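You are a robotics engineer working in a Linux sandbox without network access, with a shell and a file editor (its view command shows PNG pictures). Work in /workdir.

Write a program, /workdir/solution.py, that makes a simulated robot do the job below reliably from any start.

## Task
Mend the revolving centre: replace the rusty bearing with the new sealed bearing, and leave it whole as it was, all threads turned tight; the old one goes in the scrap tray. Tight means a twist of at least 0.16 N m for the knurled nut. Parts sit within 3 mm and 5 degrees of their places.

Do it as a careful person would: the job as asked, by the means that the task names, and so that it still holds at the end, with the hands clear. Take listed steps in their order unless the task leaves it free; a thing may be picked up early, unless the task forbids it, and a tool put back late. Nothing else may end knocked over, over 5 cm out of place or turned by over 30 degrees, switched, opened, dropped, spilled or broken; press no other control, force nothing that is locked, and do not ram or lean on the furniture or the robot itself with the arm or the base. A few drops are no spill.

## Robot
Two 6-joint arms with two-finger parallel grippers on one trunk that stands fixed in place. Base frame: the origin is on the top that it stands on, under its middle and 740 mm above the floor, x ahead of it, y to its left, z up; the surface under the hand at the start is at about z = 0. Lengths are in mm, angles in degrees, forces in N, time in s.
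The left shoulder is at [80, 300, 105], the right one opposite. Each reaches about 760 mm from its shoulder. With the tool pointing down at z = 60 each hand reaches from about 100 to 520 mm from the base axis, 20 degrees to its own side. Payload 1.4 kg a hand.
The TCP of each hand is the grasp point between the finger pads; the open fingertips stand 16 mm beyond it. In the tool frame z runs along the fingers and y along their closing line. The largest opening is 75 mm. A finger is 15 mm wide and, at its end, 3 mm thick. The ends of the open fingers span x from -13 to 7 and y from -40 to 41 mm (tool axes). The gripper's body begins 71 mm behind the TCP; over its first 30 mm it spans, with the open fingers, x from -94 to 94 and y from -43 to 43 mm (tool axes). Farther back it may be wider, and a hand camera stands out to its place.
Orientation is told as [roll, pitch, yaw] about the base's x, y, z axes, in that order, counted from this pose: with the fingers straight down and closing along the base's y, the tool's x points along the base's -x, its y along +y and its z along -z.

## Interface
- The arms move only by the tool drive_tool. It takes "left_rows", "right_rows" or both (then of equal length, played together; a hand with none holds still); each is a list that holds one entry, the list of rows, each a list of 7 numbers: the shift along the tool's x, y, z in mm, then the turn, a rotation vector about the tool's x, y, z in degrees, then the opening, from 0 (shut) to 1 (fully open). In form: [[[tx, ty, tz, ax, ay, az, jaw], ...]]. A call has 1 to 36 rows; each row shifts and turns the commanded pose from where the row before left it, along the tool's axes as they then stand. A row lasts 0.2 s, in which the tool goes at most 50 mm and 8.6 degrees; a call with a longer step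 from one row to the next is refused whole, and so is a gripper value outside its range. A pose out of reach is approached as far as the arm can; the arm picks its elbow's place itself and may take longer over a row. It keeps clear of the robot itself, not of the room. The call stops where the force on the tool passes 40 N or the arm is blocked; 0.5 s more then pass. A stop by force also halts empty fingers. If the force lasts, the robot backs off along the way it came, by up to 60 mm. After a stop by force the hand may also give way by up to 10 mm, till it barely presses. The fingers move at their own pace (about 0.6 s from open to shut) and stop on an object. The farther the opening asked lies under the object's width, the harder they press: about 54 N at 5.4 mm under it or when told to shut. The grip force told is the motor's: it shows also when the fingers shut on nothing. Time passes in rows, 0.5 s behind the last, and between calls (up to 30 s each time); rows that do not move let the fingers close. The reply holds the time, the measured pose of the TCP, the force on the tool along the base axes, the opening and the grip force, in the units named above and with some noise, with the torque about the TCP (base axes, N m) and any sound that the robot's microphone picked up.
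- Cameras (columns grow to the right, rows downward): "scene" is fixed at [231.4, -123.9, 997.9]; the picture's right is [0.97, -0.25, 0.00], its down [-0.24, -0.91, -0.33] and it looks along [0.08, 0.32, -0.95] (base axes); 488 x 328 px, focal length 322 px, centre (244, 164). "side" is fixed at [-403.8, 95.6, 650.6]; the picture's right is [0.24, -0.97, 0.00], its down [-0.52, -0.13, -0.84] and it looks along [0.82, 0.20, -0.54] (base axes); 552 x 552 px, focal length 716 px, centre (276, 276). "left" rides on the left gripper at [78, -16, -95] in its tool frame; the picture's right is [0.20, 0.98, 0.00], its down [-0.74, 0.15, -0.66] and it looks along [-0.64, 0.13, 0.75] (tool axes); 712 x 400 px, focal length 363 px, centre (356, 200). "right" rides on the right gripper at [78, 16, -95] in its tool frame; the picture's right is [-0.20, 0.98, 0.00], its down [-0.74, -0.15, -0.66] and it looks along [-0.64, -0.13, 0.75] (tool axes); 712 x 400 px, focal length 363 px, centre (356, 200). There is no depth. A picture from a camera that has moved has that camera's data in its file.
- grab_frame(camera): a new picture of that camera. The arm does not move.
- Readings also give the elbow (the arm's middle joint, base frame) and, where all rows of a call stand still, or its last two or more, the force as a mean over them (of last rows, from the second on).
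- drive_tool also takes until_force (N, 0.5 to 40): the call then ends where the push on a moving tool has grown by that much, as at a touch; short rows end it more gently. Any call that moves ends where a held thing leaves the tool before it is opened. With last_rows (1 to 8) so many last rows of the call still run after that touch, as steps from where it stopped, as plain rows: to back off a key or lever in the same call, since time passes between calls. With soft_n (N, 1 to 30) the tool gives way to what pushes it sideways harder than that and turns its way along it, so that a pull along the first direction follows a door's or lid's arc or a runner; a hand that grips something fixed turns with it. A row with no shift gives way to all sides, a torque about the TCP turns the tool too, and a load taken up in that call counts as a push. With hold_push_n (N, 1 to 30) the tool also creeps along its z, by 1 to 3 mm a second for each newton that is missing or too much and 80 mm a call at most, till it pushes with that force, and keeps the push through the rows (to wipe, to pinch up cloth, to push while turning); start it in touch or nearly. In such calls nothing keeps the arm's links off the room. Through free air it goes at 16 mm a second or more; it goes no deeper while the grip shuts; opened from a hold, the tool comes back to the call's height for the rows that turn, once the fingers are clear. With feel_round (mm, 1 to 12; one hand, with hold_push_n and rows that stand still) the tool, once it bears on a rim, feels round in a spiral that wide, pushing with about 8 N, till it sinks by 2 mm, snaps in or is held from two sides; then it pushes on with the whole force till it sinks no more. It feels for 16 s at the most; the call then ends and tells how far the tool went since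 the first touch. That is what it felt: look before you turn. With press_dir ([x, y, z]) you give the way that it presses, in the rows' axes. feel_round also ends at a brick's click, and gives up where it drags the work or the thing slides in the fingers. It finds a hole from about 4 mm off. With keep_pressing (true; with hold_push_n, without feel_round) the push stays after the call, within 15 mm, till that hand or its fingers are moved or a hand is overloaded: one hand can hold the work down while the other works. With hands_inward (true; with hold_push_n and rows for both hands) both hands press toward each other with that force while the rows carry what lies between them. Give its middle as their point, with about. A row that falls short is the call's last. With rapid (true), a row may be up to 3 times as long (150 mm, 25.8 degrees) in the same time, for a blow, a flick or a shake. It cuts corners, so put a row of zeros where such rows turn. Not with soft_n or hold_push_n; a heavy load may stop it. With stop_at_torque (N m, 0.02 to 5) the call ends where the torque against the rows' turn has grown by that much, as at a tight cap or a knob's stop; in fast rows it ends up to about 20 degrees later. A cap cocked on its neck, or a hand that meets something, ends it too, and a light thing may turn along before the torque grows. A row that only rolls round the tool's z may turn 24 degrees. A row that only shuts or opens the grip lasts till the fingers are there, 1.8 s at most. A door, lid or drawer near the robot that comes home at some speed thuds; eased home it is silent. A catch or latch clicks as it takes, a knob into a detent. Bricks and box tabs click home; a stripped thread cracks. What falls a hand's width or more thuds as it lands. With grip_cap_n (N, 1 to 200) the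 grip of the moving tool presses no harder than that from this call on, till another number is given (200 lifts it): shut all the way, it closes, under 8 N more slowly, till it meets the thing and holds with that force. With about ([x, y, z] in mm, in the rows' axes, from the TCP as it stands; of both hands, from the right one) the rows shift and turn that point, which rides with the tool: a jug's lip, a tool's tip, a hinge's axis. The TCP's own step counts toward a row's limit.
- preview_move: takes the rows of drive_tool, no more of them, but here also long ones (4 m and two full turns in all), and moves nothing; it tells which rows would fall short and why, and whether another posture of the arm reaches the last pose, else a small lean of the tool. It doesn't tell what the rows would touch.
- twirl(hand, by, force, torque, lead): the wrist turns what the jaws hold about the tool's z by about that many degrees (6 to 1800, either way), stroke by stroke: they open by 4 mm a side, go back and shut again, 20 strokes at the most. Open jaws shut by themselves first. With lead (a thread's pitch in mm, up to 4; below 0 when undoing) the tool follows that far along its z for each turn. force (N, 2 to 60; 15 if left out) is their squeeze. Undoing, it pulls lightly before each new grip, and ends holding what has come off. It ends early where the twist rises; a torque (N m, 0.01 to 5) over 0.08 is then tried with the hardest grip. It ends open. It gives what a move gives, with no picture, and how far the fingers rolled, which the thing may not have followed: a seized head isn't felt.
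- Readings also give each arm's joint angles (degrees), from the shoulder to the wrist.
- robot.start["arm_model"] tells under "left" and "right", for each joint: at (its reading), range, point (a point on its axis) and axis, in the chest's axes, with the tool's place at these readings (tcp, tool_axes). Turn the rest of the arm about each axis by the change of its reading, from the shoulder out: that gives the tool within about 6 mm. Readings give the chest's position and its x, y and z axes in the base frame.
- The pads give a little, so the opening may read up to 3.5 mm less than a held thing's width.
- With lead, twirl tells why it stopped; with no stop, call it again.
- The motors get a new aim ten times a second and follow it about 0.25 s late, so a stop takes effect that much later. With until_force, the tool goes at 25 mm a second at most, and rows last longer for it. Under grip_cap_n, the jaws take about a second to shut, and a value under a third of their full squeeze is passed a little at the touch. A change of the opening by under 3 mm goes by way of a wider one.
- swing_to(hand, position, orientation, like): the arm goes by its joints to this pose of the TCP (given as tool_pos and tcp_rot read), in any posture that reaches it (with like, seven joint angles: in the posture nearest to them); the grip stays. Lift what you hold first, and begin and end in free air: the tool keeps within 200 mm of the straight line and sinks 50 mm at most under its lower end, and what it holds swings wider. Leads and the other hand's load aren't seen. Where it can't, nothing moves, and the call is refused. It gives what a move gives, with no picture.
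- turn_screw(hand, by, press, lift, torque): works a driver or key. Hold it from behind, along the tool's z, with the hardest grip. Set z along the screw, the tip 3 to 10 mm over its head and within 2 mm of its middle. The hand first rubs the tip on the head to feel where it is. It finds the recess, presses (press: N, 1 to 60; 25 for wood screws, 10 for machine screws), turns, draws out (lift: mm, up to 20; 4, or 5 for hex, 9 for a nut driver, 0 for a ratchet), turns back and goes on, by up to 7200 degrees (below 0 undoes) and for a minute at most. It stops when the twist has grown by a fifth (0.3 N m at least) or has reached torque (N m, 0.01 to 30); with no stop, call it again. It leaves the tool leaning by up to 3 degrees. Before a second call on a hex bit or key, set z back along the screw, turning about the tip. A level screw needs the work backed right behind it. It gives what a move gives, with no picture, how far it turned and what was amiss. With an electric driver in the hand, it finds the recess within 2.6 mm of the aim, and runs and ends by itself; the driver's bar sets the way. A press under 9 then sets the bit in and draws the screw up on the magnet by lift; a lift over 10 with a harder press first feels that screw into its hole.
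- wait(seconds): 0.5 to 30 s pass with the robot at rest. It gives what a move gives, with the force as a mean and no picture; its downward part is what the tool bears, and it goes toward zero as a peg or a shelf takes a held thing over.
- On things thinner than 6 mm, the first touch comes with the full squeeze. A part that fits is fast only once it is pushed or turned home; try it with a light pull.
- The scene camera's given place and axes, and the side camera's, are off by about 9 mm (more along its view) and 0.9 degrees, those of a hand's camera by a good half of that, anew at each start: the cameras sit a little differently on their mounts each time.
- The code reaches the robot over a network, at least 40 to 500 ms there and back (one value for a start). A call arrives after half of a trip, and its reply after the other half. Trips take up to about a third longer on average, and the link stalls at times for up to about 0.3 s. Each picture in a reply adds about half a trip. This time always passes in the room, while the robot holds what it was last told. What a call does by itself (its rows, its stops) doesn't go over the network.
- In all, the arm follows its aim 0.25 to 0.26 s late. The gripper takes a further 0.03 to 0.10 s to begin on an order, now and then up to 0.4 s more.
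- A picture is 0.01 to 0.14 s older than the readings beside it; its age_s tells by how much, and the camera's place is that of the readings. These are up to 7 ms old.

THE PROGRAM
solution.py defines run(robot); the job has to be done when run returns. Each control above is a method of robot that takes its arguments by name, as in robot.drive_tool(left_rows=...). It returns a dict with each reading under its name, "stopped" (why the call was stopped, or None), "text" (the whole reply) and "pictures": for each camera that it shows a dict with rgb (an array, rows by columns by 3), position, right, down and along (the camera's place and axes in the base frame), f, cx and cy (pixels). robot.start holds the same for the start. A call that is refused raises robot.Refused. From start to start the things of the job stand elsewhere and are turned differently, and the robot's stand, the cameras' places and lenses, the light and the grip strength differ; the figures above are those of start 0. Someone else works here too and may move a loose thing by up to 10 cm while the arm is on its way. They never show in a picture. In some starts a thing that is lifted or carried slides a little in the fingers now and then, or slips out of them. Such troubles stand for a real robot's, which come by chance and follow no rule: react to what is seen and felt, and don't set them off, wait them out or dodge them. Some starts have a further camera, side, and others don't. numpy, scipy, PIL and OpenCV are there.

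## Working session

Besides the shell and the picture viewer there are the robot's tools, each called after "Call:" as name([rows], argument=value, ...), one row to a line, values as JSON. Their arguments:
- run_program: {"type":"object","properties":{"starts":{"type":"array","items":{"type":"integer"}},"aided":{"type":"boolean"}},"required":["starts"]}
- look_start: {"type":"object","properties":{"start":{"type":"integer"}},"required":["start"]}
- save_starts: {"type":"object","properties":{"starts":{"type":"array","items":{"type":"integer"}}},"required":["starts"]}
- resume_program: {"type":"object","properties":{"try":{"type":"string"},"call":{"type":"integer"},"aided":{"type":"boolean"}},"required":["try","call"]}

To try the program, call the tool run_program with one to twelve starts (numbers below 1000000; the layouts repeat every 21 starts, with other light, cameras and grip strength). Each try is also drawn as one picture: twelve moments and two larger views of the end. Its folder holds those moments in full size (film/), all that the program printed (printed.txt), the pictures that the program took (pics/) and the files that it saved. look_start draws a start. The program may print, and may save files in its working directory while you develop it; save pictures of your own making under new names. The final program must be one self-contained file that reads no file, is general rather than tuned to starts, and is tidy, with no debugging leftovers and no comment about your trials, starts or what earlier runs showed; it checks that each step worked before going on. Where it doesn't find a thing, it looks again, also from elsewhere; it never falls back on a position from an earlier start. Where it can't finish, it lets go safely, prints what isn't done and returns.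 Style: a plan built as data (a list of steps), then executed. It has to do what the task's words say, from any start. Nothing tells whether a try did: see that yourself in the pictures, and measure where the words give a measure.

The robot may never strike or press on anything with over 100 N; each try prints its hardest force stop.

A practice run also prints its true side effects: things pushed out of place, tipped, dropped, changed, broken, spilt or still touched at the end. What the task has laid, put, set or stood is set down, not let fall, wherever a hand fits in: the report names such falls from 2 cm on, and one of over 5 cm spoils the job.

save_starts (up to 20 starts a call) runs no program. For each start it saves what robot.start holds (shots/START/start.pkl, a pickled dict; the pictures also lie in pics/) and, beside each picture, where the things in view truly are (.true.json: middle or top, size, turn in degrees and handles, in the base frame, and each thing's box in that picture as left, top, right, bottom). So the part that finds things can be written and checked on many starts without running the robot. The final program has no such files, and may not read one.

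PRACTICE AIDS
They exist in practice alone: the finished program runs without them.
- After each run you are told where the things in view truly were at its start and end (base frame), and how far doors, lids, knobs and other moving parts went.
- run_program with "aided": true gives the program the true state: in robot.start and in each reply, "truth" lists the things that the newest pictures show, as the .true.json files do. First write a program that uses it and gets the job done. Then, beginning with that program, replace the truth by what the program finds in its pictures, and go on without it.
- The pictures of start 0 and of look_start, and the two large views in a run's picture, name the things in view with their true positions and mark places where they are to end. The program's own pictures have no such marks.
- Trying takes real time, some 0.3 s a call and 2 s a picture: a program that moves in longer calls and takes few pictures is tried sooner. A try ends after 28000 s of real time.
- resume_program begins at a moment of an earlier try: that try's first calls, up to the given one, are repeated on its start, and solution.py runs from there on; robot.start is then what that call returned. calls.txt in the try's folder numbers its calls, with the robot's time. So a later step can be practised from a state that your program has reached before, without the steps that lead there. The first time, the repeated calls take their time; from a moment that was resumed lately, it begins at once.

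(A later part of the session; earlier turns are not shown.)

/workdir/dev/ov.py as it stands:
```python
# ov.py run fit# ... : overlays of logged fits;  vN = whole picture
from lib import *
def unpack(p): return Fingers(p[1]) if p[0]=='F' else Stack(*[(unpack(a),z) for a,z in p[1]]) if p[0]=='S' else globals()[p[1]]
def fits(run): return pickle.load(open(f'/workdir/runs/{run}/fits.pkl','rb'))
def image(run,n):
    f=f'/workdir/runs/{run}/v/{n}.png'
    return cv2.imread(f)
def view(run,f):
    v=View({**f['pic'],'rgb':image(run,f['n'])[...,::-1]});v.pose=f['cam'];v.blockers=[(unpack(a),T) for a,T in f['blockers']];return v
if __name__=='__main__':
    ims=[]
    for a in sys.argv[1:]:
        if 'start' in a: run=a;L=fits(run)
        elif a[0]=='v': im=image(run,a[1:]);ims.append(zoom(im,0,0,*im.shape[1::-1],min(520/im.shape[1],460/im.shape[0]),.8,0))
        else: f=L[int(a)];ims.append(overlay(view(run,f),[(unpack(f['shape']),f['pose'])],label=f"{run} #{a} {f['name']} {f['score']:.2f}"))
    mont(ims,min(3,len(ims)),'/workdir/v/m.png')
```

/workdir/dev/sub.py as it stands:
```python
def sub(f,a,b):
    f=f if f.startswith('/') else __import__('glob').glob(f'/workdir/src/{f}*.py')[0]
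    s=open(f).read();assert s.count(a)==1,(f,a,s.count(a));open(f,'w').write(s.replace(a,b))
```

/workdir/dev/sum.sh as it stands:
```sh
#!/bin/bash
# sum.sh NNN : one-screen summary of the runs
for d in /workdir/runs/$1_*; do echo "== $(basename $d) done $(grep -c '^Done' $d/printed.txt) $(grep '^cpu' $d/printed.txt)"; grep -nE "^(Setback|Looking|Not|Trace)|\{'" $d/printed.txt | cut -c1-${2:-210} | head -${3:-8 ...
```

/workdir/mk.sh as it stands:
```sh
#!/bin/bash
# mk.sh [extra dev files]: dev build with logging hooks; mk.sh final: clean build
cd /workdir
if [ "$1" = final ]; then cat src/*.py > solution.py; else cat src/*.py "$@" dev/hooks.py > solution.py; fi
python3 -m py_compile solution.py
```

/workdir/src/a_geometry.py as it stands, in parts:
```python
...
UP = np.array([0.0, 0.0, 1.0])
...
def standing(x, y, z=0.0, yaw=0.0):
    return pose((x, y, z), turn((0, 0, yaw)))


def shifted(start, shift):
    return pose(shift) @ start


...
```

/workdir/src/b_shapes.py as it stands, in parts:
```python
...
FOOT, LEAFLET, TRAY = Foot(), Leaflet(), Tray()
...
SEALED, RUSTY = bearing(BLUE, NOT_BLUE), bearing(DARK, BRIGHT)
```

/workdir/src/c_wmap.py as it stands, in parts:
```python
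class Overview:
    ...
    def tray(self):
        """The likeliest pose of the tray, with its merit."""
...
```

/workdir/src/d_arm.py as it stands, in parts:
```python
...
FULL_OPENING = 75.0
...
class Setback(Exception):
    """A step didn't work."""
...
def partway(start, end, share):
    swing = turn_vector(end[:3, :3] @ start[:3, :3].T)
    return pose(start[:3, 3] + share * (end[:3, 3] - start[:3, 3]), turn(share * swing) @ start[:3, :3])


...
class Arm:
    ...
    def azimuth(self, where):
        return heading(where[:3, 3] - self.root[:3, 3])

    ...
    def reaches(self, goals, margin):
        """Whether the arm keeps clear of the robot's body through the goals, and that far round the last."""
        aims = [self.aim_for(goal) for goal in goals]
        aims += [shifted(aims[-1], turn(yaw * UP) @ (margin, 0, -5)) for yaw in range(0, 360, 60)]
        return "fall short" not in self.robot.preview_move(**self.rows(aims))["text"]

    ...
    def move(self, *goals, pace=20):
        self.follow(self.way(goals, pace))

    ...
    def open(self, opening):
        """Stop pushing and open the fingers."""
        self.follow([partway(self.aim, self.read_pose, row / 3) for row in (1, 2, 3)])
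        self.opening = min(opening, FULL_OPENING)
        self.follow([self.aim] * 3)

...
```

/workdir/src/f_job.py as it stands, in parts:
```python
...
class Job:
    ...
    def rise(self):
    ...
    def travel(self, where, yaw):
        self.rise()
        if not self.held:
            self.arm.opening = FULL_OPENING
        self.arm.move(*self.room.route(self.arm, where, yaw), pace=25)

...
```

```bash
cd /workdir && p(){ echo "-- $1"; sed -n "$2p" runs/$1/printed.txt | cut -c1-${3:-150}; }; p 016_start14 246,312; p 016_start13 346,372
```

```text
-- 016_start14
    fit#51 v32 sight FOOT+SPINDLE 0.88 g [ 0.   0.4  0.2  0.3 -0.3 -0. ] 
    sight [265.3 251.6   0. ] grasp at [267.3 252.   93.3] lean [-0.6 -3.7  1.1]
    fit#52 v32 see RUSTY 0.79 g [-0.   0.1  0. ] z 57.9
  c160 t428 l settle<close_on 18 [265.7 251.4  75.4] [ -0.3   3.8 -13.2] F [ 1.  -0.7  0.2] Tz -0.02 w 74.7 0.0 
    fit#53 v33 sight FOOT+SPINDLE 0.79 g [ 0.1  0.4  0.1 -0.2 -0.2 -0. ] 
    sight [265.  251.2   0. ] grasp at [265.7 251.4  57.3] lean [-0.5 -3.7  0.9]
    fit#54 v33 see RUSTY 0.75 g [-0.1  0.6 -0. ] z 57.7
  c162 t432 l shut<close_on 4 [265.6 251.1  75.5] [ -0.4   3.8 -13.3] F [-2.2  1.1  0.1] Tz -0.01 w 41.4 34.0 
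  c163 t440 l ease<take 33 [268.9 249.9 148.9] [ -0.4   3.5 -13.3] F [ 0.8  0.  -1.2] Tz -0.02 w 41.4 33.8 
  c164 t443 l travel<look_at 15 [234.6 441.6 149.5] [-0.2  3.8 39.7] F [-2.5 -2.3 -2.7] Tz 0.05 w 41.4 34.3 
      TRUE rusty bearing [230.0, 450.0, 139.0] 0 -37.0
    fit#55 v34 view RUSTY 0.80 g [-0.   0.6  0.1  0.1 -0.1] held [-0.2  0.4 19.4] [ 0.1 -0.6 -0. ]
    tray v34  (0.32 [294. 483.   0.]@108)
    best_yaw   38.06
  c167 t447 l travel<set_down 5 [290.4 481.3 149.8] [-0.2  1.6 38.4] F [-4.  -2.7 -3.1] Tz -0.01 w 41.4 33.7 
  c168 t449 l set_down<scrap 7 [293.2 482.7  65.8] [-0.2  3.1 38.1] F [-0.1  0.3  1.2] Tz -0.01 w 41.4 33.8 
      TRUE rusty bearing [290.0, 493.0, 56.0] 1 -38.0
    fit#56 v35 view RUSTY 0.79 g [-0.   0.6  0.1 -0.1 -0.1] held [-0.2  0.4 19.4] [-0.1 -0.7  0. ]
  c170 t452 l set_down<scrap 5 [296.2 484.9  38.2] [-0.2  3.1 38. ] F [-0.2  0.4  1. ] Tz 0.02 w 41.4 34.0 
  c171 t453 l ease<lower 2 [295.9 482.4  35.2] [-0.2  3.3 37.7] F [-1.8 -1.1 -0.4] Tz -0.02 w 41.4 34.0 
  c172 t454 l ease<lower 5 [295.5 482.1  27.3] [-0.3  4.1 37.7] F [-1.3 -0.5  0.1] Tz -0.04 w 41.4 34.2 
  c173 t456 l ease<lower 5 [296.7 482.9  22.2] [-0.5  3.8 37.8] F [1.5 1.  1.3] Tz 0.03 w 41.4 33.5 
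  c174 t458 l ease<lower 5 [297.2 482.6  21.9] [-0.4  3.7 37.7] F [1.  0.3 6.1] Tz 0.0 w 41.4 34.0 
  c175 t459 l open<let_go 3 [297.  482.1  22.4] [-0.4  3.7 37.6] F [-1.   0.4  1.4] Tz -0.02 w 41.4 33.8 
  c176 t460 l open<let_go 3 [297.9 480.9  22.3] [-0.5  3.7 37.5] F [-0.2  0.2  1.6] Tz 0.03 w 62.4 0.0 
      TRUE rusty bearing [288.0, 496.0, 12.0] 0 -39.0
      TRUE scrap tray [282.0, 494.0, 15.0] 0 -72.0
    fit#57 v36 sight RUSTY 0.78 g [-1.   0.6 -0.1 -1.4  1.4 -0. ] 
    sight [291.7 488.7   4. ] grasp at [297.8 480.6   4.5] lean [ 1.8 -2.2  1.2]
  c178 t464 l rise<travel 11 [298.9 480.2 142.2] [-0.5  1.8 37.5] F [-1.1 -0.4 -2.7] Tz -0.01 w 62.4 0.0 
  c179 t465 l rise<travel 1 [297.4 478.7 153. ] [-0.4  0.1 37.4] F [-0.8 -0.3 -1.4] Tz -0.02 w 62.4 0.1 
  c180 t467 l travel<look_at 5 [245.3 437.6 150.9] [-0.5  2.9 37.6] F [2.1 1.3 1.7] Tz 0.01 w 75.0 0.1 
    tray v37  (0.84 [288. 492.   0.]@108)
Done: put the rusty bearing in the scrap tray.
    best_yaw   -47.56
  c183 t475 l travel<look_at 27 [297.7  37.  152.4] [ -0.7  -3.7 -47.8] F [-4.4  5.3 -2.4] Tz -0.05 w 75.0 0.1 
    fit#58 v38 sight SEALED 0.91 g [ 0.2 -0.3  1.1  0.3  0.6  0. ] 
    sight [338.7   8.1   0. ] grasp at [299.3  35.2 138.9] lean [-2.1 -2.8  5.3]
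    best_yaw   -46.31
  c186 t479 l travel<take 5 [327.5  12.3 149.9] [ -0.9  -7.8 -46.9] F [-4.7  3.7 -2.8] Tz 0.0 w 75.0 0.1 
  c187 t484 l settle<close_on 21 [338.    4.6  71. ] [ -0.4   2.9 -46.6] F [ 0.9 -0.5  1.1] Tz 0.03 w 75.0 0.2 
    fit#59 v39 sight SEALED 0.83 g [ 0.5  0.2 -0.5  0.   0.  -0. ] 
    sight [338.7   8.2   0. ] grasp at [338.1   4.6  55.2] lean [-1.9 -2.6  3.2]
  c189 t490 l settle<close_on 18 [338.9   9.6  34.2] [ -0.5   3.4 -46. ] F [ 0.7  0.5 -0.5] Tz 0.02 w 75.0 0.1 
    fit#60 v40 sight SEALED 0.76 g [ 0.4  0.7 -0.2 -0.1 -0.  -0. ] 
    sight [338.4   7.9   0. ] grasp at [338.8   9.7  17.8] lean [-1.7 -2.4  2.6]
  c191 t495 l settle<close_on 17 [339.    7.8  17.7] [ -0.4   2.7 -46.2] F [-0.5 -0.7  0.9] Tz 0.01 w 75.0 0.2 
    fit#61 v41 sight SEALED 0.73 g [ 0.6  0.6  0.1 -0.2 -0.3  0. ] 
    sight [338.    7.2   0. ] grasp at [339.    7.8   1.3] lean [-1.6 -2.3  2.6]
  c193 t500 l settle<close_on 16 [339.4   8.1  17.1] [ -0.4   2.6 -46.2] F [-2.5  3.4 -0.5] Tz 0.02 w 75.0 0.0 
  c194 t504 l settle<close_on 16 [339.    7.7  16.9] [ -0.5   2.6 -46.2] F [-0.6 -0.2  1.2] Tz 0.02 w 75.0 0.0 
  c195 t508 l settle<close_on 16 [338.4   7.3  16.7] [ -0.6   2.6 -46.3] F [ 0.1 -0.1  1.1] Tz -0.01 w 75.0 0.0 
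  c196 t510 l shut<close_on 4 [337.8   6.3  16.7] [ -0.6   2.6 -46.4] F [ 0.2 -0.1  1.6] Tz 0.04 w 41.6 35.4 
  c197 t513 l rise<take 11 [336.4   9.4 101.7] [ -0.8  -4.5 -46.3] F [ 0.2 -0.6  2.3] Tz -0.01 w 0.2 1.1 {'stopped': 'stopped in row 10 (left hand): t
Setback in 'fit the sealed bearing': stopped in row 10 (left hand): the held thing left the tool; the commanded pose is now the measured one.
      TRUE sealed bearing [329.0, -6.0, 8.0] 0 -134.0
    best_yaw   -46.42
  c199 t516 l rise<travel 4 [337.4   8.3 135.4] [ -0.8  -6.2 -46.3] F [-2.1  1.7 -2.8] Tz -0.01 w 0.2 1.2 
  c200 t517 l rise<travel 1 [336.7  10.3 140.3] [ -0.9  -6.4 -46.2] F [ 1.8 -2.5  0.7] Tz -0.01 w 0.2 1.4 
  c201 t518 l travel<look_at 5 [309.9  37.6 136.6] [ -0.7  -2.  -46.4] F [ 4.1 -3.9  2. ] Tz -0.03 w 74.8 0.0 
    fit#62 v42 sight SEALED 0.89 g [ 0.   0.  -0.2 -0.3 -0.4 -0. ] 
    sight [333.1   0.9   0. ] grasp at [311.1  36.4 122.4] lean [-1.8 -2.7  4.7]
    best_yaw   -47.58
  c204 t522 l rise<travel 1 [309.6  37.9 136.1] [ -0.8  -1.8 -46.3] F [ 2.5 -3.8  1.8] Tz -0.04 w 74.8 0.1 
  c205 t523 l rise<travel 1 [308.9  38.5 143.7] [ -0.8  -3.2 -46.4] F [ 0.9 -0.1  0.2] Tz -0.04 w 74.8 0.1 
  c206 t524 l travel<take 5 [326.8   9.7 143.2] [ -0.8  -7.3 -47.3] F [-3.8  5.5 -3.1] Tz -0.04 w 74.8 0.0 
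  c207 t529 l settle<close_on 21 [331.7   0.3  63.4] [ -0.6   3.4 -47.7] F [-1.1  1.2  0. ] Tz -0.02 w 74.8 0.0 
-- 016_start13
  c224 t628 l travel<look_at 7 [219.1  20.9 156.4] [  0.1  -3.2 -60.4] F [-2.   4.2 -1.6] Tz 0.0 w 75.1 0.1 
    fit#72 v47 sight CONE 0.86 g [ 0.2  0.3 -0.1  0.1  0.1 -0. ] 
    sight [241.7 -15.9   0. ] grasp at [219.1  20.7 137.2] lean [ 2.   1.6 -0.2]
    best_yaw   -60.08
  c227 t632 l travel<take 5 [240.3 -14.7 159.6] [  0.2  -5.3 -60.3] F [-2.4  3.7 -3. ] Tz -0.02 w 75.1 0.1 
  c228 t637 l settle<close_on 21 [242.  -14.4  80.1] [  0.4  -3.1 -60. ] F [-1.5  2.3 -0.3] Tz 0.01 w 75.1 0.1 
      TRUE cone head [189.0, 65.0, 20.0] 0 -158.0
    fit#73 v48 sight CONE 0.01 g [-0.   0.  -0.   0.2 -0.1 -0. ] 
    sight None grasp at [242.1 -14.5  59.4] lean [ 2.2  1.7 -1.7]
Setback in 'put the cone head back': the part isn't where it was.
  c230 t640 l rise<travel 7 [243.5 -16.9 153.3] [  0.5  -5.1 -60.2] F [-1.2  3.4 -1.9] Tz -0.03 w 75.1 0.1 
  c231 t643 l travel<look_at 13 [278.  134.3 149.8] [  0.7  -0.5 -37.6] F [ 2.9 -2.5  2. ] Tz 0.0 w 75.1 0.1 
    fit#74 v49 sight FOOT+SPINDLE+SEALED 0.76 g [ 0.4  0.5 -0.5  0.3  0.6 -0. ] 
    sight [294.3 126.6   0. ] grasp at [277.7 134.6 132.6] lean [0.7 1.8 1.7]
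    fit#75 v49 see CONE 0.11 g [0.4 0.1 0.7] z 73.7
Looking further: the part isn't where it was.
  c233 t652 l travel<withdraw 27 [ 92.7 489.7 151.1] [ 1.3 -2.  79.9] F [ 0.5 -3.  -1.4] Tz 0.05 w 75.1 0.0 
    candidates v50 CONE ((0.71 [188.8  59.1   0. ]@-35) (0.39 [303.5 139.6   0. ]@-10) (0.35 [2.7 5.1 0. ]@-14))
    best_yaw   -91.85
  c236 t661 l travel<look_at 32 [187.  108.5 151.1] [  0.6  -1.1 -90.5] F [-1.1  2.6 -2.1] Tz 0.0 w 75.1 0.1 
    fit#76 v51 sight CONE 0.88 g [ 0.4  0.4 -0.9 -0.  -0.1 -0. ] 
    sight [188.2  57.5   0. ] grasp at [186.8 108.8 133.4] lean [2.1 1.3 1.3]
    best_yaw   -92.11
  c239 t664 l travel<take 5 [187.   61.8 151.2] [  0.9  -1.7 -92.3] F [-0.1  3.  -1.5] Tz -0.06 w 75.1 0.0 
  c240 t669 l settle<close_on 21 [188.   58.   71.5] [  1.   -2.1 -92. ] F [0.  0.7 0.5] Tz 0.01 w 75.1 0.0 
    fit#77 v52 sight CONE 0.86 g [-0.1  0.6 -1.3 -0.2 -0.2 -0. ] 
    sight [186.9  56.2   0. ] grasp at [187.9  58.1  51.9] lean [ 2.5  1.1 -0.6]
```

```bash
cd /workdir/dev && python3 ov.py 016_start14 v35 v36 v37; grep -n "TRUE scrap" ../runs/016_*/printed.txt | cut -c1-120; sed -n 272,282p ../runs/016_start8/printed.txt | cut -c1-150;  sed -n 336,352p ../runs/016_start3/printed.txt | cut -c1-150
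```

```text
../runs/016_start12/printed.txt:13:      TRUE scrap tray [267.0, 547.0, 15.0] 0 -60.0
../runs/016_start13/printed.txt:25:      TRUE scrap tray [534.0, 289.0, 15.0] 0 -140.0
../runs/016_start14/printed.txt:14:      TRUE scrap tray [288.0, 488.0, 15.0] 0 -72.0
../runs/016_start14/printed.txt:272:      TRUE scrap tray [282.0, 494.0, 15.0] 0 -72.0
../runs/016_start3/printed.txt:13:      TRUE scrap tray [261.0, 283.0, 15.0] 0 -59.0
../runs/016_start8/printed.txt:14:      TRUE scrap tray [151.0, 469.0, 15.0] 0 -78.0
../runs/016_start8/printed.txt:271:      TRUE scrap tray [150.0, 470.0, 15.0] 0 -78.0
../runs/016_start9/printed.txt:12:      TRUE scrap tray [201.0, 588.0, 15.0] 0 -80.0
    fit#57 v36 sight RUSTY 0.80 g [-1.5 -1.1 -0.1 -0.3  0.1 -0. ] 
    sight [151.  473.4   4. ] grasp at [152.5 471.2   4.8] lean [-1.9 -0.4  1.2]
  c176 t448 l rise<travel 11 [155.7 472.  146.5] [ 0.4 -0.7 61.5] F [ 0.5 -1.4 -1.4] Tz -0.01 w 62.0 0.1 
  c177 t450 l travel<look_at 5 [123.3 413.3 154.6] [ 0.4 -2.4 61.6] F [0.7 0.1 2.1] Tz -0.05 w 75.0 0.0 
    tray v37  (0.87 [150. 477.   0.]@102)
Done: put the rusty bearing in the scrap tray.
Looking further: there is no free way.
  c179 t455 l travel<look_at 17 [241.9 255.8 151.6] [ -0.1   0.5 -12.8] F [-2.2  2.5 -1.6] Tz 0.04 w 75.0 0.1 
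    fit#58 v38 sight FOOT+SPINDLE 0.80 g [-0.1  0.5  0.1  0.  -0.7 -0.1] 
    sight [265.8 248.7   0. ] grasp at [241.6 255.7 135.1] lean [-0.2  0.3  2.5]
    fit#59 v38 see SEALED 0.19 g [ 0.4  0.3 -0.1] z 56.0
  c230 t589 r rise<travel 11 [112.6 -65.  142.7] [-1.1  4.6 16.1] F [ 0.2 -1.2 -2.8] Tz 0.05 w 61.7 0.0 
  c231 t590 r rise<travel 1 [112.5 -65.8 154.5] [-0.3  3.9 16.1] F [ 0.  -0.3 -1.2] Tz 0.01 w 61.7 0.0 
  c232 t596 r travel<withdraw 29 [  93.6 -490.2  149.2] [  1.9   4.4 -80.6] F [ 0.1  2.6 -1.5] Tz -0.07 w 75.1 0.1 
    best_yaw   8.10
Looking further: there is no free way.
  c234 t605 l travel<look_at 31 [249.4  71.1 154.2] [ -3.2  -0.3 -50.8] F [-2.   3.8 -2.2] Tz -0.06 w 75.0 0.1 
    fit#67 v46 sight FOOT+SPINDLE 0.78 g [-0.   0.1  0.3  0.6  0.6 -0. ] 
    sight [263.7  55.2  -0. ] grasp at [249.6  70.6 134.4] lean [ 0.8 -2.9 -0.8]
    fit#68 v46 see SEALED 0.13 g [-0.4  0.5  0.3] z 63.0
Looking further: the part isn't where it was.
  c236 t614 l travel<withdraw 32 [ 95.3 492.  153.7] [-1.3  1.4 79.3] F [ 0.1 -2.2 -1.6] Tz -0.03 w 75.0 0.1 
    candidates v47 SEALED ((0.93 [107.6 -47.9   0. ]@-36) (0.34 [173.2 -56.4   0. ]@18) (0.19 [ 407.6 -205.6    0. ]@-6))
Looking further: there is no free way.
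    best_yaw   -42.38
  c239 t624 l travel<look_at 33 [141.7 -24.5 157.6] [ -3.8   0.2 -43. ] F [-0.7  4.6 -3.5] Tz -0.05 w 75.0 0.1 
    fit#69 v48 sight SEALED 0.89 g [-0.2 -0.4  0.7 -4.3  0.4  0. ] 
    sight [109.2 -51.    0. ] grasp at [141.8 -25.4 136.8] lean [ 0.  -3.1 -1.9]
```

View /workdir/v/m.png

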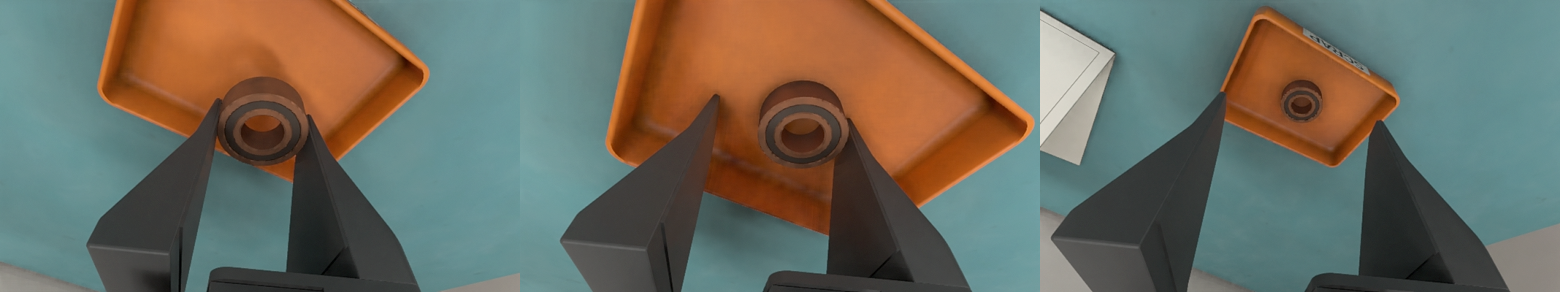

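```bash
cd /workdir/dev && python3 - <<'E'
from sub import sub
sub('e_','''        approach = self.route(arm, where, arm.azimuth(where))
        for margin in (14, 6):
            for merit, yaw, descent in sorted(options, reverse=True):
                if merit > -3 and arm.reaches(approach + descent, margin):
                    return yaw
''','''        for margin in (14, 6):
            for merit, yaw, descent in sorted(options, reverse=True):
                if merit > -3 and (route := self.route(arm, where, yaw)) and arm.reaches(route + descent, margin):
                    return yaw
''')
sub('e_','''                return goals
        raise Setback("there is no free way")''','''                return goals
        return []''')
sub('f_','''    def travel(self, where, yaw):
        self.rise()
        if not self.held:
            self.arm.opening = FULL_OPENING
        self.arm.move(*self.room.route(self.arm, where, yaw), pace=25)
''','''    def travel(self, where, yaw, back=0):
        """Bring the hand over the place; that far short of it, if there is room."""
        self.rise()
        if not self.held:
            self.arm.opening = FULL_OPENING
        short = standing(*where[:2, 3], 0, yaw) @ standing(-back, 0)
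        route = self.room.route(self.arm, short, yaw) or self.room.route(self.arm, where, yaw)
        if not route:
            raise Setback("there is no free way")
        self.arm.move(*route, pace=25)
''')
sub('f_','''        self.travel(standing(*where[:2, 3], 0, yaw) @ standing(-back, 0), yaw)
''','''        self.travel(where, yaw, back)
''')
sub('e_','np.mgrid[120:500:15','np.mgrid[165:500:15')
sub('f_','''            expected = self.places.pop(TRAY, None)
''','''            expected = self.places.get(TRAY)
''')
sub('f_','''            merit, found = overview.tray()
''','''            merit, found = overview.tray()
            self.places.pop(TRAY, None)
''')
sub('d_','''partway(self.aim, self.read_pose, row / 3)''','''partway(self.aim, shifted(self.read_pose, 3 * UP), row / 3)''')
E
cd .. && ./mk.sh
```

```text
(no output)
```

Call:
run_program(starts=[8,2,4,5,6,7,10,11,15,16,17,18], aided=true)

```text
start 8: the program ran to its end; ended at 981 s after 464 calls; force stops 0; side effects: none; picture: runs/017_start8/film.png
truly, at the start (base frame, mm): sealed bearing middle [87.0, 52.0, 8.0], turned -157.0 degrees; cone head middle [265.0, 250.0, 79.0], turned -90.0 degrees; knurled nut middle [265.0, 250.0, 108.0], turned -90.0 degrees; scrap top [151.0, 469.0, 4.0], turned -78.0 degrees; leaflet middle [553.0, 243.0, 133.0], turned -87.0 degrees; scrap tray middle [151.0, 469.0, 15.0], turned -78.0 degrees
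truly, at the end (base frame, mm): sealed bearing middle [265.0, 250.0, 66.0], turned -162.0 degrees; cone head middle [265.0, 250.0, 79.0], turned -90.0 degrees; knurled nut middle [265.0, 250.0, 108.0], turned 44.0 degrees; rusty bearing middle [158.0, 469.0, 12.0], turned -14.0 degrees; scrap top [151.0, 469.0, 4.0], turned -78.0 degrees; scrap tray middle [151.0, 469.0, 15.0], turned -78.0 degrees

start 2: the program ran to its end; ended at 1107 s after 482 calls; force stops 0; side effects: none; picture: runs/017_start2/film.png
truly, at the start (base frame, mm): sealed bearing middle [345.0, 157.0, 8.0], turned 10.0 degrees; cone head middle [265.0, 250.0, 79.0], turned -90.0 degrees; knurled nut middle [265.0, 250.0, 108.0], turned -90.0 degrees; scrap top [332.0, 455.0, 4.0], turned -96.0 degrees; leaflet middle [566.0, 237.0, 133.0], turned -98.0 degrees; scrap tray middle [332.0, 455.0, 15.0], turned -96.0 degrees
truly, at the end (base frame, mm): sealed bearing middle [265.0, 250.0, 66.0], turned 7.0 degrees; cone head middle [265.0, 250.0, 79.0], turned -104.0 degrees; knurled nut middle [265.0, 250.0, 108.0], turned 64.0 degrees; rusty bearing middle [335.0, 459.0, 12.0], turned -47.0 degrees; scrap top [332.0, 455.0, 4.0], turned -96.0 degrees; scrap tray middle [332.0, 455.0, 15.0], turned -96.0 degrees

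start 4: the program ran to its end; ended at 1100 s after 505 calls; force stops 0; side effects: none; picture: runs/017_start4/film.png
truly, at the start (base frame, mm): sealed bearing middle [215.0, 98.0, 8.0], turned 103.0 degrees; cone head middle [265.0, 250.0, 79.0], turned -90.0 degrees; knurled nut middle [265.0, 250.0, 108.0], turned -90.0 degrees; scrap top [188.0, 511.0, 4.0], turned -115.0 degrees; leaflet middle [521.0, 117.0, 133.0], turned -84.0 degrees; scrap tray middle [188.0, 511.0, 15.0], turned -115.0 degrees
truly, at the end (base frame, mm): sealed bearing middle [265.0, 250.0, 66.0], turned 131.0 degrees; cone head middle [265.0, 250.0, 79.0], turned -52.0 degrees; knurled nut middle [265.0, 250.0, 108.0], turned 87.0 degrees; rusty bearing middle [194.0, 514.0, 12.0], turned -22.0 degrees; scrap top [188.0, 511.0, 4.0], turned -115.0 degrees; scrap tray middle [188.0, 511.0, 15.0], turned -115.0 degrees

start 5: the program ran to its end; ended at 1102 s after 468 calls; force stops 0; side effects: none; picture: runs/017_start5/film.png
truly, at the start (base frame, mm): sealed bearing middle [256.0, 93.0, 8.0], turned 35.0 degrees; cone head middle [265.0, 200.0, 79.0], turned -90.0 degrees; knurled nut middle [265.0, 200.0, 108.0], turned -90.0 degrees; scrap top [292.0, 488.0, 4.0], turned -102.0 degrees; scrap tray middle [292.0, 488.0, 15.0], turned -102.0 degrees; leaflet middle [528.0, 126.0, 133.0], turned -72.0 degrees
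truly, at the end (base frame, mm): sealed bearing middle [265.0, 200.0, 66.0], turned 71.0 degrees; cone head middle [265.0, 200.0, 79.0], turned -90.0 degrees; knurled nut middle [265.0, 200.0, 108.0], turned 49.0 degrees; rusty bearing middle [292.0, 486.0, 12.0], turned -27.0 degrees; scrap top [292.0, 488.0, 4.0], turned -102.0 degrees; scrap tray middle [292.0, 488.0, 15.0], turned -102.0 degrees

start 6: the program ran to its end; ended at 1082 s after 474 calls; force stops 0; side effects: none; picture: runs/017_start6/film.png
truly, at the start (base frame, mm): sealed bearing middle [286.0, 70.0, 8.0], turned -163.0 degrees; cone head middle [265.0, 300.0, 79.0], turned -90.0 degrees; knurled nut middle [265.0, 300.0, 108.0], turned -90.0 degrees; scrap top [276.0, 518.0, 4.0], turned -91.0 degrees; leaflet middle [560.0, 281.0, 133.0], turned -76.0 degrees; scrap tray middle [276.0, 518.0, 15.0], turned -91.0 degrees
truly, at the end (base frame, mm): sealed bearing middle [265.0, 300.0, 66.0], turned -115.0 degrees; cone head middle [265.0, 300.0, 79.0], turned -90.0 degrees; knurled nut middle [265.0, 300.0, 108.0], turned 34.0 degrees; rusty bearing middle [278.0, 523.0, 12.0], turned -42.0 degrees; scrap top [276.0, 518.0, 4.0], turned -91.0 degrees; scrap tray middle [276.0, 518.0, 15.0], turned -91.0 degrees; red tape gun middle [239.0, -906.0, 29.0], turned 10.0 degrees

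start 7: the program ran to its end; ended at 1096 s after 466 calls; force stops 0; side effects: none; picture: runs/017_start7/film.png
truly, at the start (base frame, mm): sealed bearing middle [244.0, 167.0, 8.0], turned 41.0 degrees; cone head middle [364.0, 202.0, 79.0], turned -135.0 degrees; knurled nut middle [364.0, 202.0, 108.0], turned -135.0 degrees; scrap top [506.0, 325.0, 4.0], turned -122.0 degrees; scrap tray middle [506.0, 325.0, 15.0], turned -122.0 degrees; leaflet middle [622.0, 69.0, 133.0], turned -145.0 degrees
truly, at the end (base frame, mm): sealed bearing middle [364.0, 201.0, 66.0], turned 119.0 degrees; cone head middle [364.0, 201.0, 79.0], turned 135.0 degrees; knurled nut middle [364.0, 202.0, 108.0], turned 13.0 degrees; rusty bearing middle [517.0, 325.0, 12.0], turned -111.0 degrees; scrap top [506.0, 325.0, 4.0], turned -122.0 degrees

start 10: the program ran to its end; ended at 1032 s after 461 calls; force stops 0; side effects: none; picture: runs/017_start10/film.png
truly, at the start (base frame, mm): sealed bearing middle [333.0, 234.0, 8.0], turned 91.0 degrees; cone head middle [265.0, 300.0, 79.0], turned -90.0 degrees; knurled nut middle [265.0, 300.0, 108.0], turned -90.0 degrees; scrap top [293.0, 503.0, 4.0], turned -124.0 degrees; leaflet middle [533.0, 311.0, 133.0], turned -87.0 degrees; scrap tray middle [293.0, 503.0, 15.0], turned -124.0 degrees
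truly, at the end (base frame, mm): sealed bearing middle [265.0, 300.0, 66.0], turned 90.0 degrees; cone head middle [265.0, 300.0, 79.0], turned -89.0 degrees; knurled nut middle [265.0, 300.0, 108.0], turned 44.0 degrees; rusty bearing middle [295.0, 502.0, 12.0], turned -49.0 degrees; scrap top [293.0, 503.0, 4.0], turned -124.0 degrees; scrap tray middle [293.0, 503.0, 15.0], turned -124.0 degrees; red tape gun middle [239.0, -906.0, 29.0], turned 10.0 degrees

start 11: the program ran to its end; ended at 1066 s after 401 calls; force stops 0; side effects: none; picture: runs/017_start11/film.png
truly, at the start (base frame, mm): sealed bearing middle [170.0, 200.0, 8.0], turned 52.0 degrees; cone head middle [265.0, 250.0, 79.0], turned -90.0 degrees; knurled nut middle [265.0, 250.0, 108.0], turned -90.0 degrees; scrap top [152.0, 483.0, 4.0], turned -94.0 degrees; leaflet middle [566.0, 256.0, 133.0], turned -84.0 degrees; scrap tray middle [152.0, 483.0, 15.0], turned -94.0 degrees
truly, at the end (base frame, mm): sealed bearing middle [93.0, 256.0, 8.0], turned 38.0 degrees; cone head middle [363.0, 358.0, 20.0], turned -65.0 degrees; knurled nut middle [391.0, 197.0, 8.0], turned -17.0 degrees; rusty bearing middle [154.0, 482.0, 12.0], turned 80.0 degrees; scrap top [152.0, 483.0, 4.0], turned -94.0 degrees; scrap tray middle [152.0, 483.0, 15.0], turned -94.0 degrees

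start 15: the program ran to its end; ended at 1176 s after 502 calls; force stops 0; side effects: none; picture: runs/017_start15/film.png
truly, at the start (base frame, mm): sealed bearing middle [188.0, 92.0, 8.0], turned 134.0 degrees; cone head middle [293.0, 131.0, 79.0], turned -135.0 degrees; knurled nut middle [293.0, 131.0, 108.0], turned -135.0 degrees; scrap top [436.0, 339.0, 4.0], turned -105.0 degrees; scrap tray middle [436.0, 339.0, 15.0], turned -105.0 degrees; leaflet middle [424.0, -85.0, 133.0], turned -156.0 degrees
truly, at the end (base frame, mm): sealed bearing middle [294.0, 131.0, 66.0], turned -140.0 degrees; cone head middle [294.0, 131.0, 79.0], turned -155.0 degrees; knurled nut middle [293.0, 131.0, 108.0], turned 14.0 degrees; rusty bearing middle [438.0, 341.0, 12.0], turned -90.0 degrees; scrap top [435.0, 339.0, 4.0], turned -105.0 degrees; scrap tray middle [435.0, 339.0, 15.0], turned -105.0 degrees

start 16: the program ran to its end; ended at 997 s after 468 calls; force stops 0; side effects: none; picture: runs/017_start16/film.png
truly, at the start (base frame, mm): sealed bearing middle [242.0, 65.0, 8.0], turned 35.0 degrees; cone head middle [265.0, 200.0, 79.0], turned -90.0 degrees; knurled nut middle [265.0, 200.0, 108.0], turned -90.0 degrees; scrap top [302.0, 455.0, 4.0], turned -83.0 degrees; leaflet middle [550.0, 243.0, 133.0], turned -103.0 degrees; scrap tray middle [302.0, 455.0, 15.0], turned -83.0 degrees
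truly, at the end (base frame, mm): sealed bearing middle [265.0, 200.0, 66.0], turned 61.0 degrees; cone head middle [265.0, 200.0, 79.0], turned -92.0 degrees; knurled nut middle [265.0, 200.0, 108.0], turned 57.0 degrees; rusty bearing middle [302.0, 461.0, 12.0], turned -27.0 degrees; scrap top [302.0, 455.0, 4.0], turned -83.0 degrees; scrap tray middle [302.0, 455.0, 15.0], turned -83.0 degrees

start 17: the program ran to its end; ended at 988 s after 452 calls; force stops 0; side effects: none; picture: runs/017_start17/film.png
truly, at the start (base frame, mm): sealed bearing middle [345.0, 202.0, 8.0], turned 143.0 degrees; cone head middle [265.0, 300.0, 79.0], turned -90.0 degrees; knurled nut middle [265.0, 300.0, 108.0], turned -90.0 degrees; scrap top [307.0, 539.0, 4.0], turned -60.0 degrees; leaflet middle [529.0, 248.0, 133.0], turned -87.0 degrees; scrap tray middle [307.0, 539.0, 15.0], turned -60.0 degrees
truly, at the end (base frame, mm): sealed bearing middle [265.0, 300.0, 66.0], turned 162.0 degrees; cone head middle [265.0, 300.0, 79.0], turned -81.0 degrees; knurled nut middle [265.0, 300.0, 108.0], turned 50.0 degrees; rusty bearing middle [310.0, 544.0, 12.0], turned -46.0 degrees; scrap top [307.0, 539.0, 4.0], turned -60.0 degrees; scrap tray middle [307.0, 539.0, 15.0], turned -60.0 degrees; red tape gun middle [239.0, -906.0, 29.0], turned 10.0 degrees

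start 18: the program ran to its end; ended at 1045 s after 486 calls; force stops 0; side effects: none; picture: runs/017_start18/film.png
truly, at the start (base frame, mm): sealed bearing middle [95.0, 125.0, 8.0], turned 173.0 degrees; cone head middle [265.0, 250.0, 79.0], turned -90.0 degrees; knurled nut middle [265.0, 250.0, 108.0], turned -90.0 degrees; scrap top [214.0, 405.0, 4.0], turned -114.0 degrees; leaflet middle [544.0, 340.0, 133.0], turned -80.0 degrees; scrap tray middle [214.0, 405.0, 15.0], turned -114.0 degrees
truly, at the end (base frame, mm): sealed bearing middle [265.0, 250.0, 66.0], turned -152.0 degrees; cone head middle [265.0, 250.0, 79.0], turned -91.0 degrees; knurled nut middle [265.0, 250.0, 108.0], turned 56.0 degrees; rusty bearing middle [220.0, 400.0, 12.0], turned -43.0 degrees; scrap top [215.0, 404.0, 4.0], turned -114.0 degrees; scrap tray middle [215.0, 404.0, 15.0], turned -114.0 degrees
```

```bash
cd /workdir && dev/sum.sh 017 130 6
```

```text
== 017_start10 done 10 cpu 101 views 78
== 017_start11 done 5 cpu 189 views 128
253:  c162 t481 l travel<look_at 17 [147.1 412.7 156.1] [ 1.4 -3.  50.6] F [-0.1  1.4  0.8] Tz 0.02 w 0.0 0.1 {'stopped': 'stopped
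254:Setback in 'put the rusty bearing in the scrap tray': stopped in row 17 (left hand): the held thing left the tool; the command
255:Looking further: there is no room for the hand.
260:Looking further: the part isn't where it was.
328:  c213 t605 l rise<take 12 [170.7 191.1 152.3] [   1.7   -1.1 -118.6] F [-0.5  0.8 -0.3] Tz 0.0 w 0.0 0.0 {'stopped': 'stopped
329:Setback in 'fit the sealed bearing': stopped in row 12 (left hand): the held thing left the tool; the commanded pose is now th
== 017_start15 done 10 cpu 121 views 90
254:  c160 t448 l ease<take 33 [288.3 115.5 115. ] [ -2.7  -4.4 -39.2] F [1.3 0.5 3.8] Tz 0.09 w 11.6 33.6 {'stopped': 'stopped in
255:Setback in 'put the rusty bearing in the scrap tray': stopped in row 21 (left hand): the held thing left the tool; the command
324:Setback in 'fit the sealed bearing': the part isn't where it was.
331:Looking further: the part isn't where it was.
== 017_start16 done 10 cpu 104 views 81
== 017_start17 done 10 cpu 108 views 80
343:Setback in 'put the cone head back': the part isn't where it was.
349:Looking further: the part isn't where it was.
== 017_start18 done 10 cpu 105 views 82
195:Setback in 'unscrew the nut and lay it aside': something lies under the part.
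461:Setback in 'put the nut on its thread': the part catches on the spindle.
== 017_start2 done 10 cpu 107 views 81
355:Setback in 'put the cone head back': the part isn't where it was.
362:Looking further: the part isn't where it was.
== 017_start4 done 10 cpu 107 views 82
358:Setback in 'put the cone head back': the part isn't where it was.
365:Looking further: the part isn't where it was.
== 017_start5 done 10 cpu 105 views 77
== 017_start6 done 10 cpu 111 views 80
== 017_start7 done 10 cpu 114 views 78
== 017_start8 done 10 cpu 100 views 77
```

```bash
cd /workdir && p(){ echo "-- $1"; sed -n "$2p" runs/$1/printed.txt | cut -c1-${3:-150}; }; p 017_start11 250,268; p 017_start11 322,345;  grep -E "^(Set|Look|Not|Done)" runs/017_start11/printed.txt | cut -c1-100| sort | uniq -c; cd dev; python3 - <<'E'
import re
t=open('/workdir/runs/017_start11/printed.txt').read()
print(re.findall(r'candidates v\d+ SEALED',t)[:6])
E
```

```text
-- 017_start11
    fit#54 v33 see RUSTY 0.69 g [0.1 0.7 0. ] z 57.7
  c160 t469 l shut<close_on 4 [265.6 248.6  75.5] [  0.3  -1.2 -13.9] F [ 0.7 -0.2  1.2] Tz 0.03 w 41.2 34.3 
  c161 t476 l ease<take 33 [267.4 247.8 151.6] [  0.4  -1.3 -14.1] F [-0.2  0.1 -1.7] Tz -0.01 w 41.2 34.4 
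  c162 t481 l travel<look_at 17 [147.1 412.7 156.1] [ 1.4 -3.  50.6] F [-0.1  1.4  0.8] Tz 0.02 w 0.0 0.1 {'stopped': 'stopped in row 17 (left hand): 
Setback in 'put the rusty bearing in the scrap tray': stopped in row 17 (left hand): the held thing left the tool; the commanded pose is now the measu
Looking further: there is no room for the hand.
  c163 t485 l travel<look_at 15 [239.8 253.9 152.4] [  0.   -0.2 -13.8] F [-2.6  2.4 -2.4] Tz 0.02 w 75.0 0.0 
    fit#55 v34 sight FOOT+SPINDLE 0.83 g [-0.1  0.1  0.4  0.  -0.3 -0.1] 
    sight [265.7 247.9   0. ] grasp at [239.4 253.8 134.5] lean [-0.1  1.3  1.1]
    fit#56 v34 see RUSTY 0.17 g [-0.9 -0.1  0. ] z 58.7
Looking further: the part isn't where it was.
  c165 t492 l travel<withdraw 21 [ 94.6 490.4 152.5] [ 1.1 -1.1 78.6] F [ 0.7 -2.5 -2.8] Tz -0.02 w 75.0 0.1 
      TRUE rusty bearing [192.0, 361.0, 8.0] 0 -50.0
    candidates v35 RUSTY ((0.66 [192.9 359.1   0. ]@83) (0.19 [190.  537.8   0. ]@2) (0.18 [183.4 419.7   0. ]@-2))
    best_yaw   -66.05
  c168 t499 l travel<look_at 22 [177.6 398.5 157.7] [  6.5   1.1 -64.6] F [-0.1  1.7  0.9] Tz -0.01 w 75.0 0.0 
    fit#57 v36 sight RUSTY 0.87 g [ 0.1 -0.2  0.8 -0.2  0.3  0. ] 
    sight [190.  363.8   0. ] grasp at [179.  399.3 138.8] lean [-1.2  1.3  0. ]
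    best_yaw   -63.92
-- 017_start11
    fit#67 v48 sight SEALED 0.77 g [ 1.1 -1.  -0.4  0.  -0.  -0. ] 
    sight [169.7 190.6   0. ] grasp at [171.  190.9  20.3] lean [ 1.8  0.8 -0.4]
  c210 t596 l settle<close_on 17 [169.8 190.2  19.6] [   1.6   -1.  -118.4] F [-0.4  1.  -0.6] Tz 0.02 w 75.0 0.0 
    fit#68 v49 sight SEALED 0.68 g [ 1.3 -0.9 -0.3 -0.2 -0.3 -0. ] 
    sight [169.2 189.8   0. ] grasp at [169.9 190.3   0. ] lean [ 2.1  0.6 -0.6]
  c212 t601 l shut<close_on 4 [169.8 190.1  19.6] [   1.6   -1.  -118.4] F [-0.6  0.9  0.7] Tz 0.01 w 41.0 30.5 
  c213 t605 l rise<take 12 [170.7 191.1 152.3] [   1.7   -1.1 -118.6] F [-0.5  0.8 -0.3] Tz 0.0 w 0.0 0.0 {'stopped': 'stopped in row 12 (left hand): 
Setback in 'fit the sealed bearing': stopped in row 12 (left hand): the held thing left the tool; the commanded pose is now the measured one.
      TRUE sealed bearing [93.0, 256.0, 8.0] 0 38.0
    best_yaw   -104.50
  c215 t608 l travel<look_at 5 [182.6 230.1 157.1] [   4.5   -2.4 -105.3] F [ 0.5 -1.3  2.5] Tz -0.01 w 75.0 0.1 
    fit#69 v50 sight SEALED 0.12 g [-0.2  0.5  0.   5.3  1.7  0. ] 
    sight None grasp at [183.5 229.3 137.9] lean [ 1.   1.  -0.2]
Looking further: the part isn't where it was.
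  c217 t613 l travel<look_at 13 [240.2 254.7 152. ] [  0.6  -0.2 -16.6] F [-2.8 -1.2 -1.9] Tz -0.03 w 75.0 0.0 
    fit#70 v51 sight FOOT+SPINDLE 0.82 g [-0.   0.   0.4  0.   0.6 -0.2] 
    sight [265.7 249.1   0. ] grasp at [239.9 254.8 134.2] lean [-0.1  1.3  1.2]
    fit#71 v51 see SEALED 0.13 g [-1.   0.1  0. ] z 58.6
Looking further: the part isn't where it was.
  c219 t621 l travel<withdraw 21 [ 93.4 491.4 152.8] [ 1.6 -1.4 78.9] F [-0.1 -2.4 -1.4] Tz -0.06 w 75.0 0.0 
    candidates v52 SEALED ((0.53 [ 94.5 256.2   0. ]@-42) (0.26 [361.9 365.3   0. ]@-4) (0.18 [18.5 14.4  0. ]@-1))
Looking further: there is no room for the hand.
    best_yaw   -77.80
  c224 t632 l travel<look_at 25 [345.6 409.4 155.4] [  1.8   0.7 -75.7] F [-3.3 -0.2 -1.2] Tz 0.01 w 75.0 0.0 
      1 Done: find the revolving centre.
      1 Done: let go safely.
      1 Done: lift the cone head off and lay it aside.
      1 Done: put the rusty bearing in the scrap tray.
      1 Done: unscrew the nut and lay it aside.
     20 Looking further: the part isn't where it was.
      6 Looking further: there is no room for the hand.
      1 Not done: fit the sealed bearing; put the cone head back; put the nut on its thread; turn the nut ti
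      1 Setback in 'fit the sealed bearing': stopped in row 12 (left hand): the held thing left the tool; th
      5 Setback in 'fit the sealed bearing': the part isn't found.
      1 Setback in 'put the rusty bearing in the scrap tray': stopped in row 17 (left hand): the held thing 
['candidates v3 SEALED', 'candidates v3 SEALED', 'candidates v4 SEALED', 'candidates v52 SEALED', 'candidates v54 SEALED', 'candidates v55 SEALED']
```

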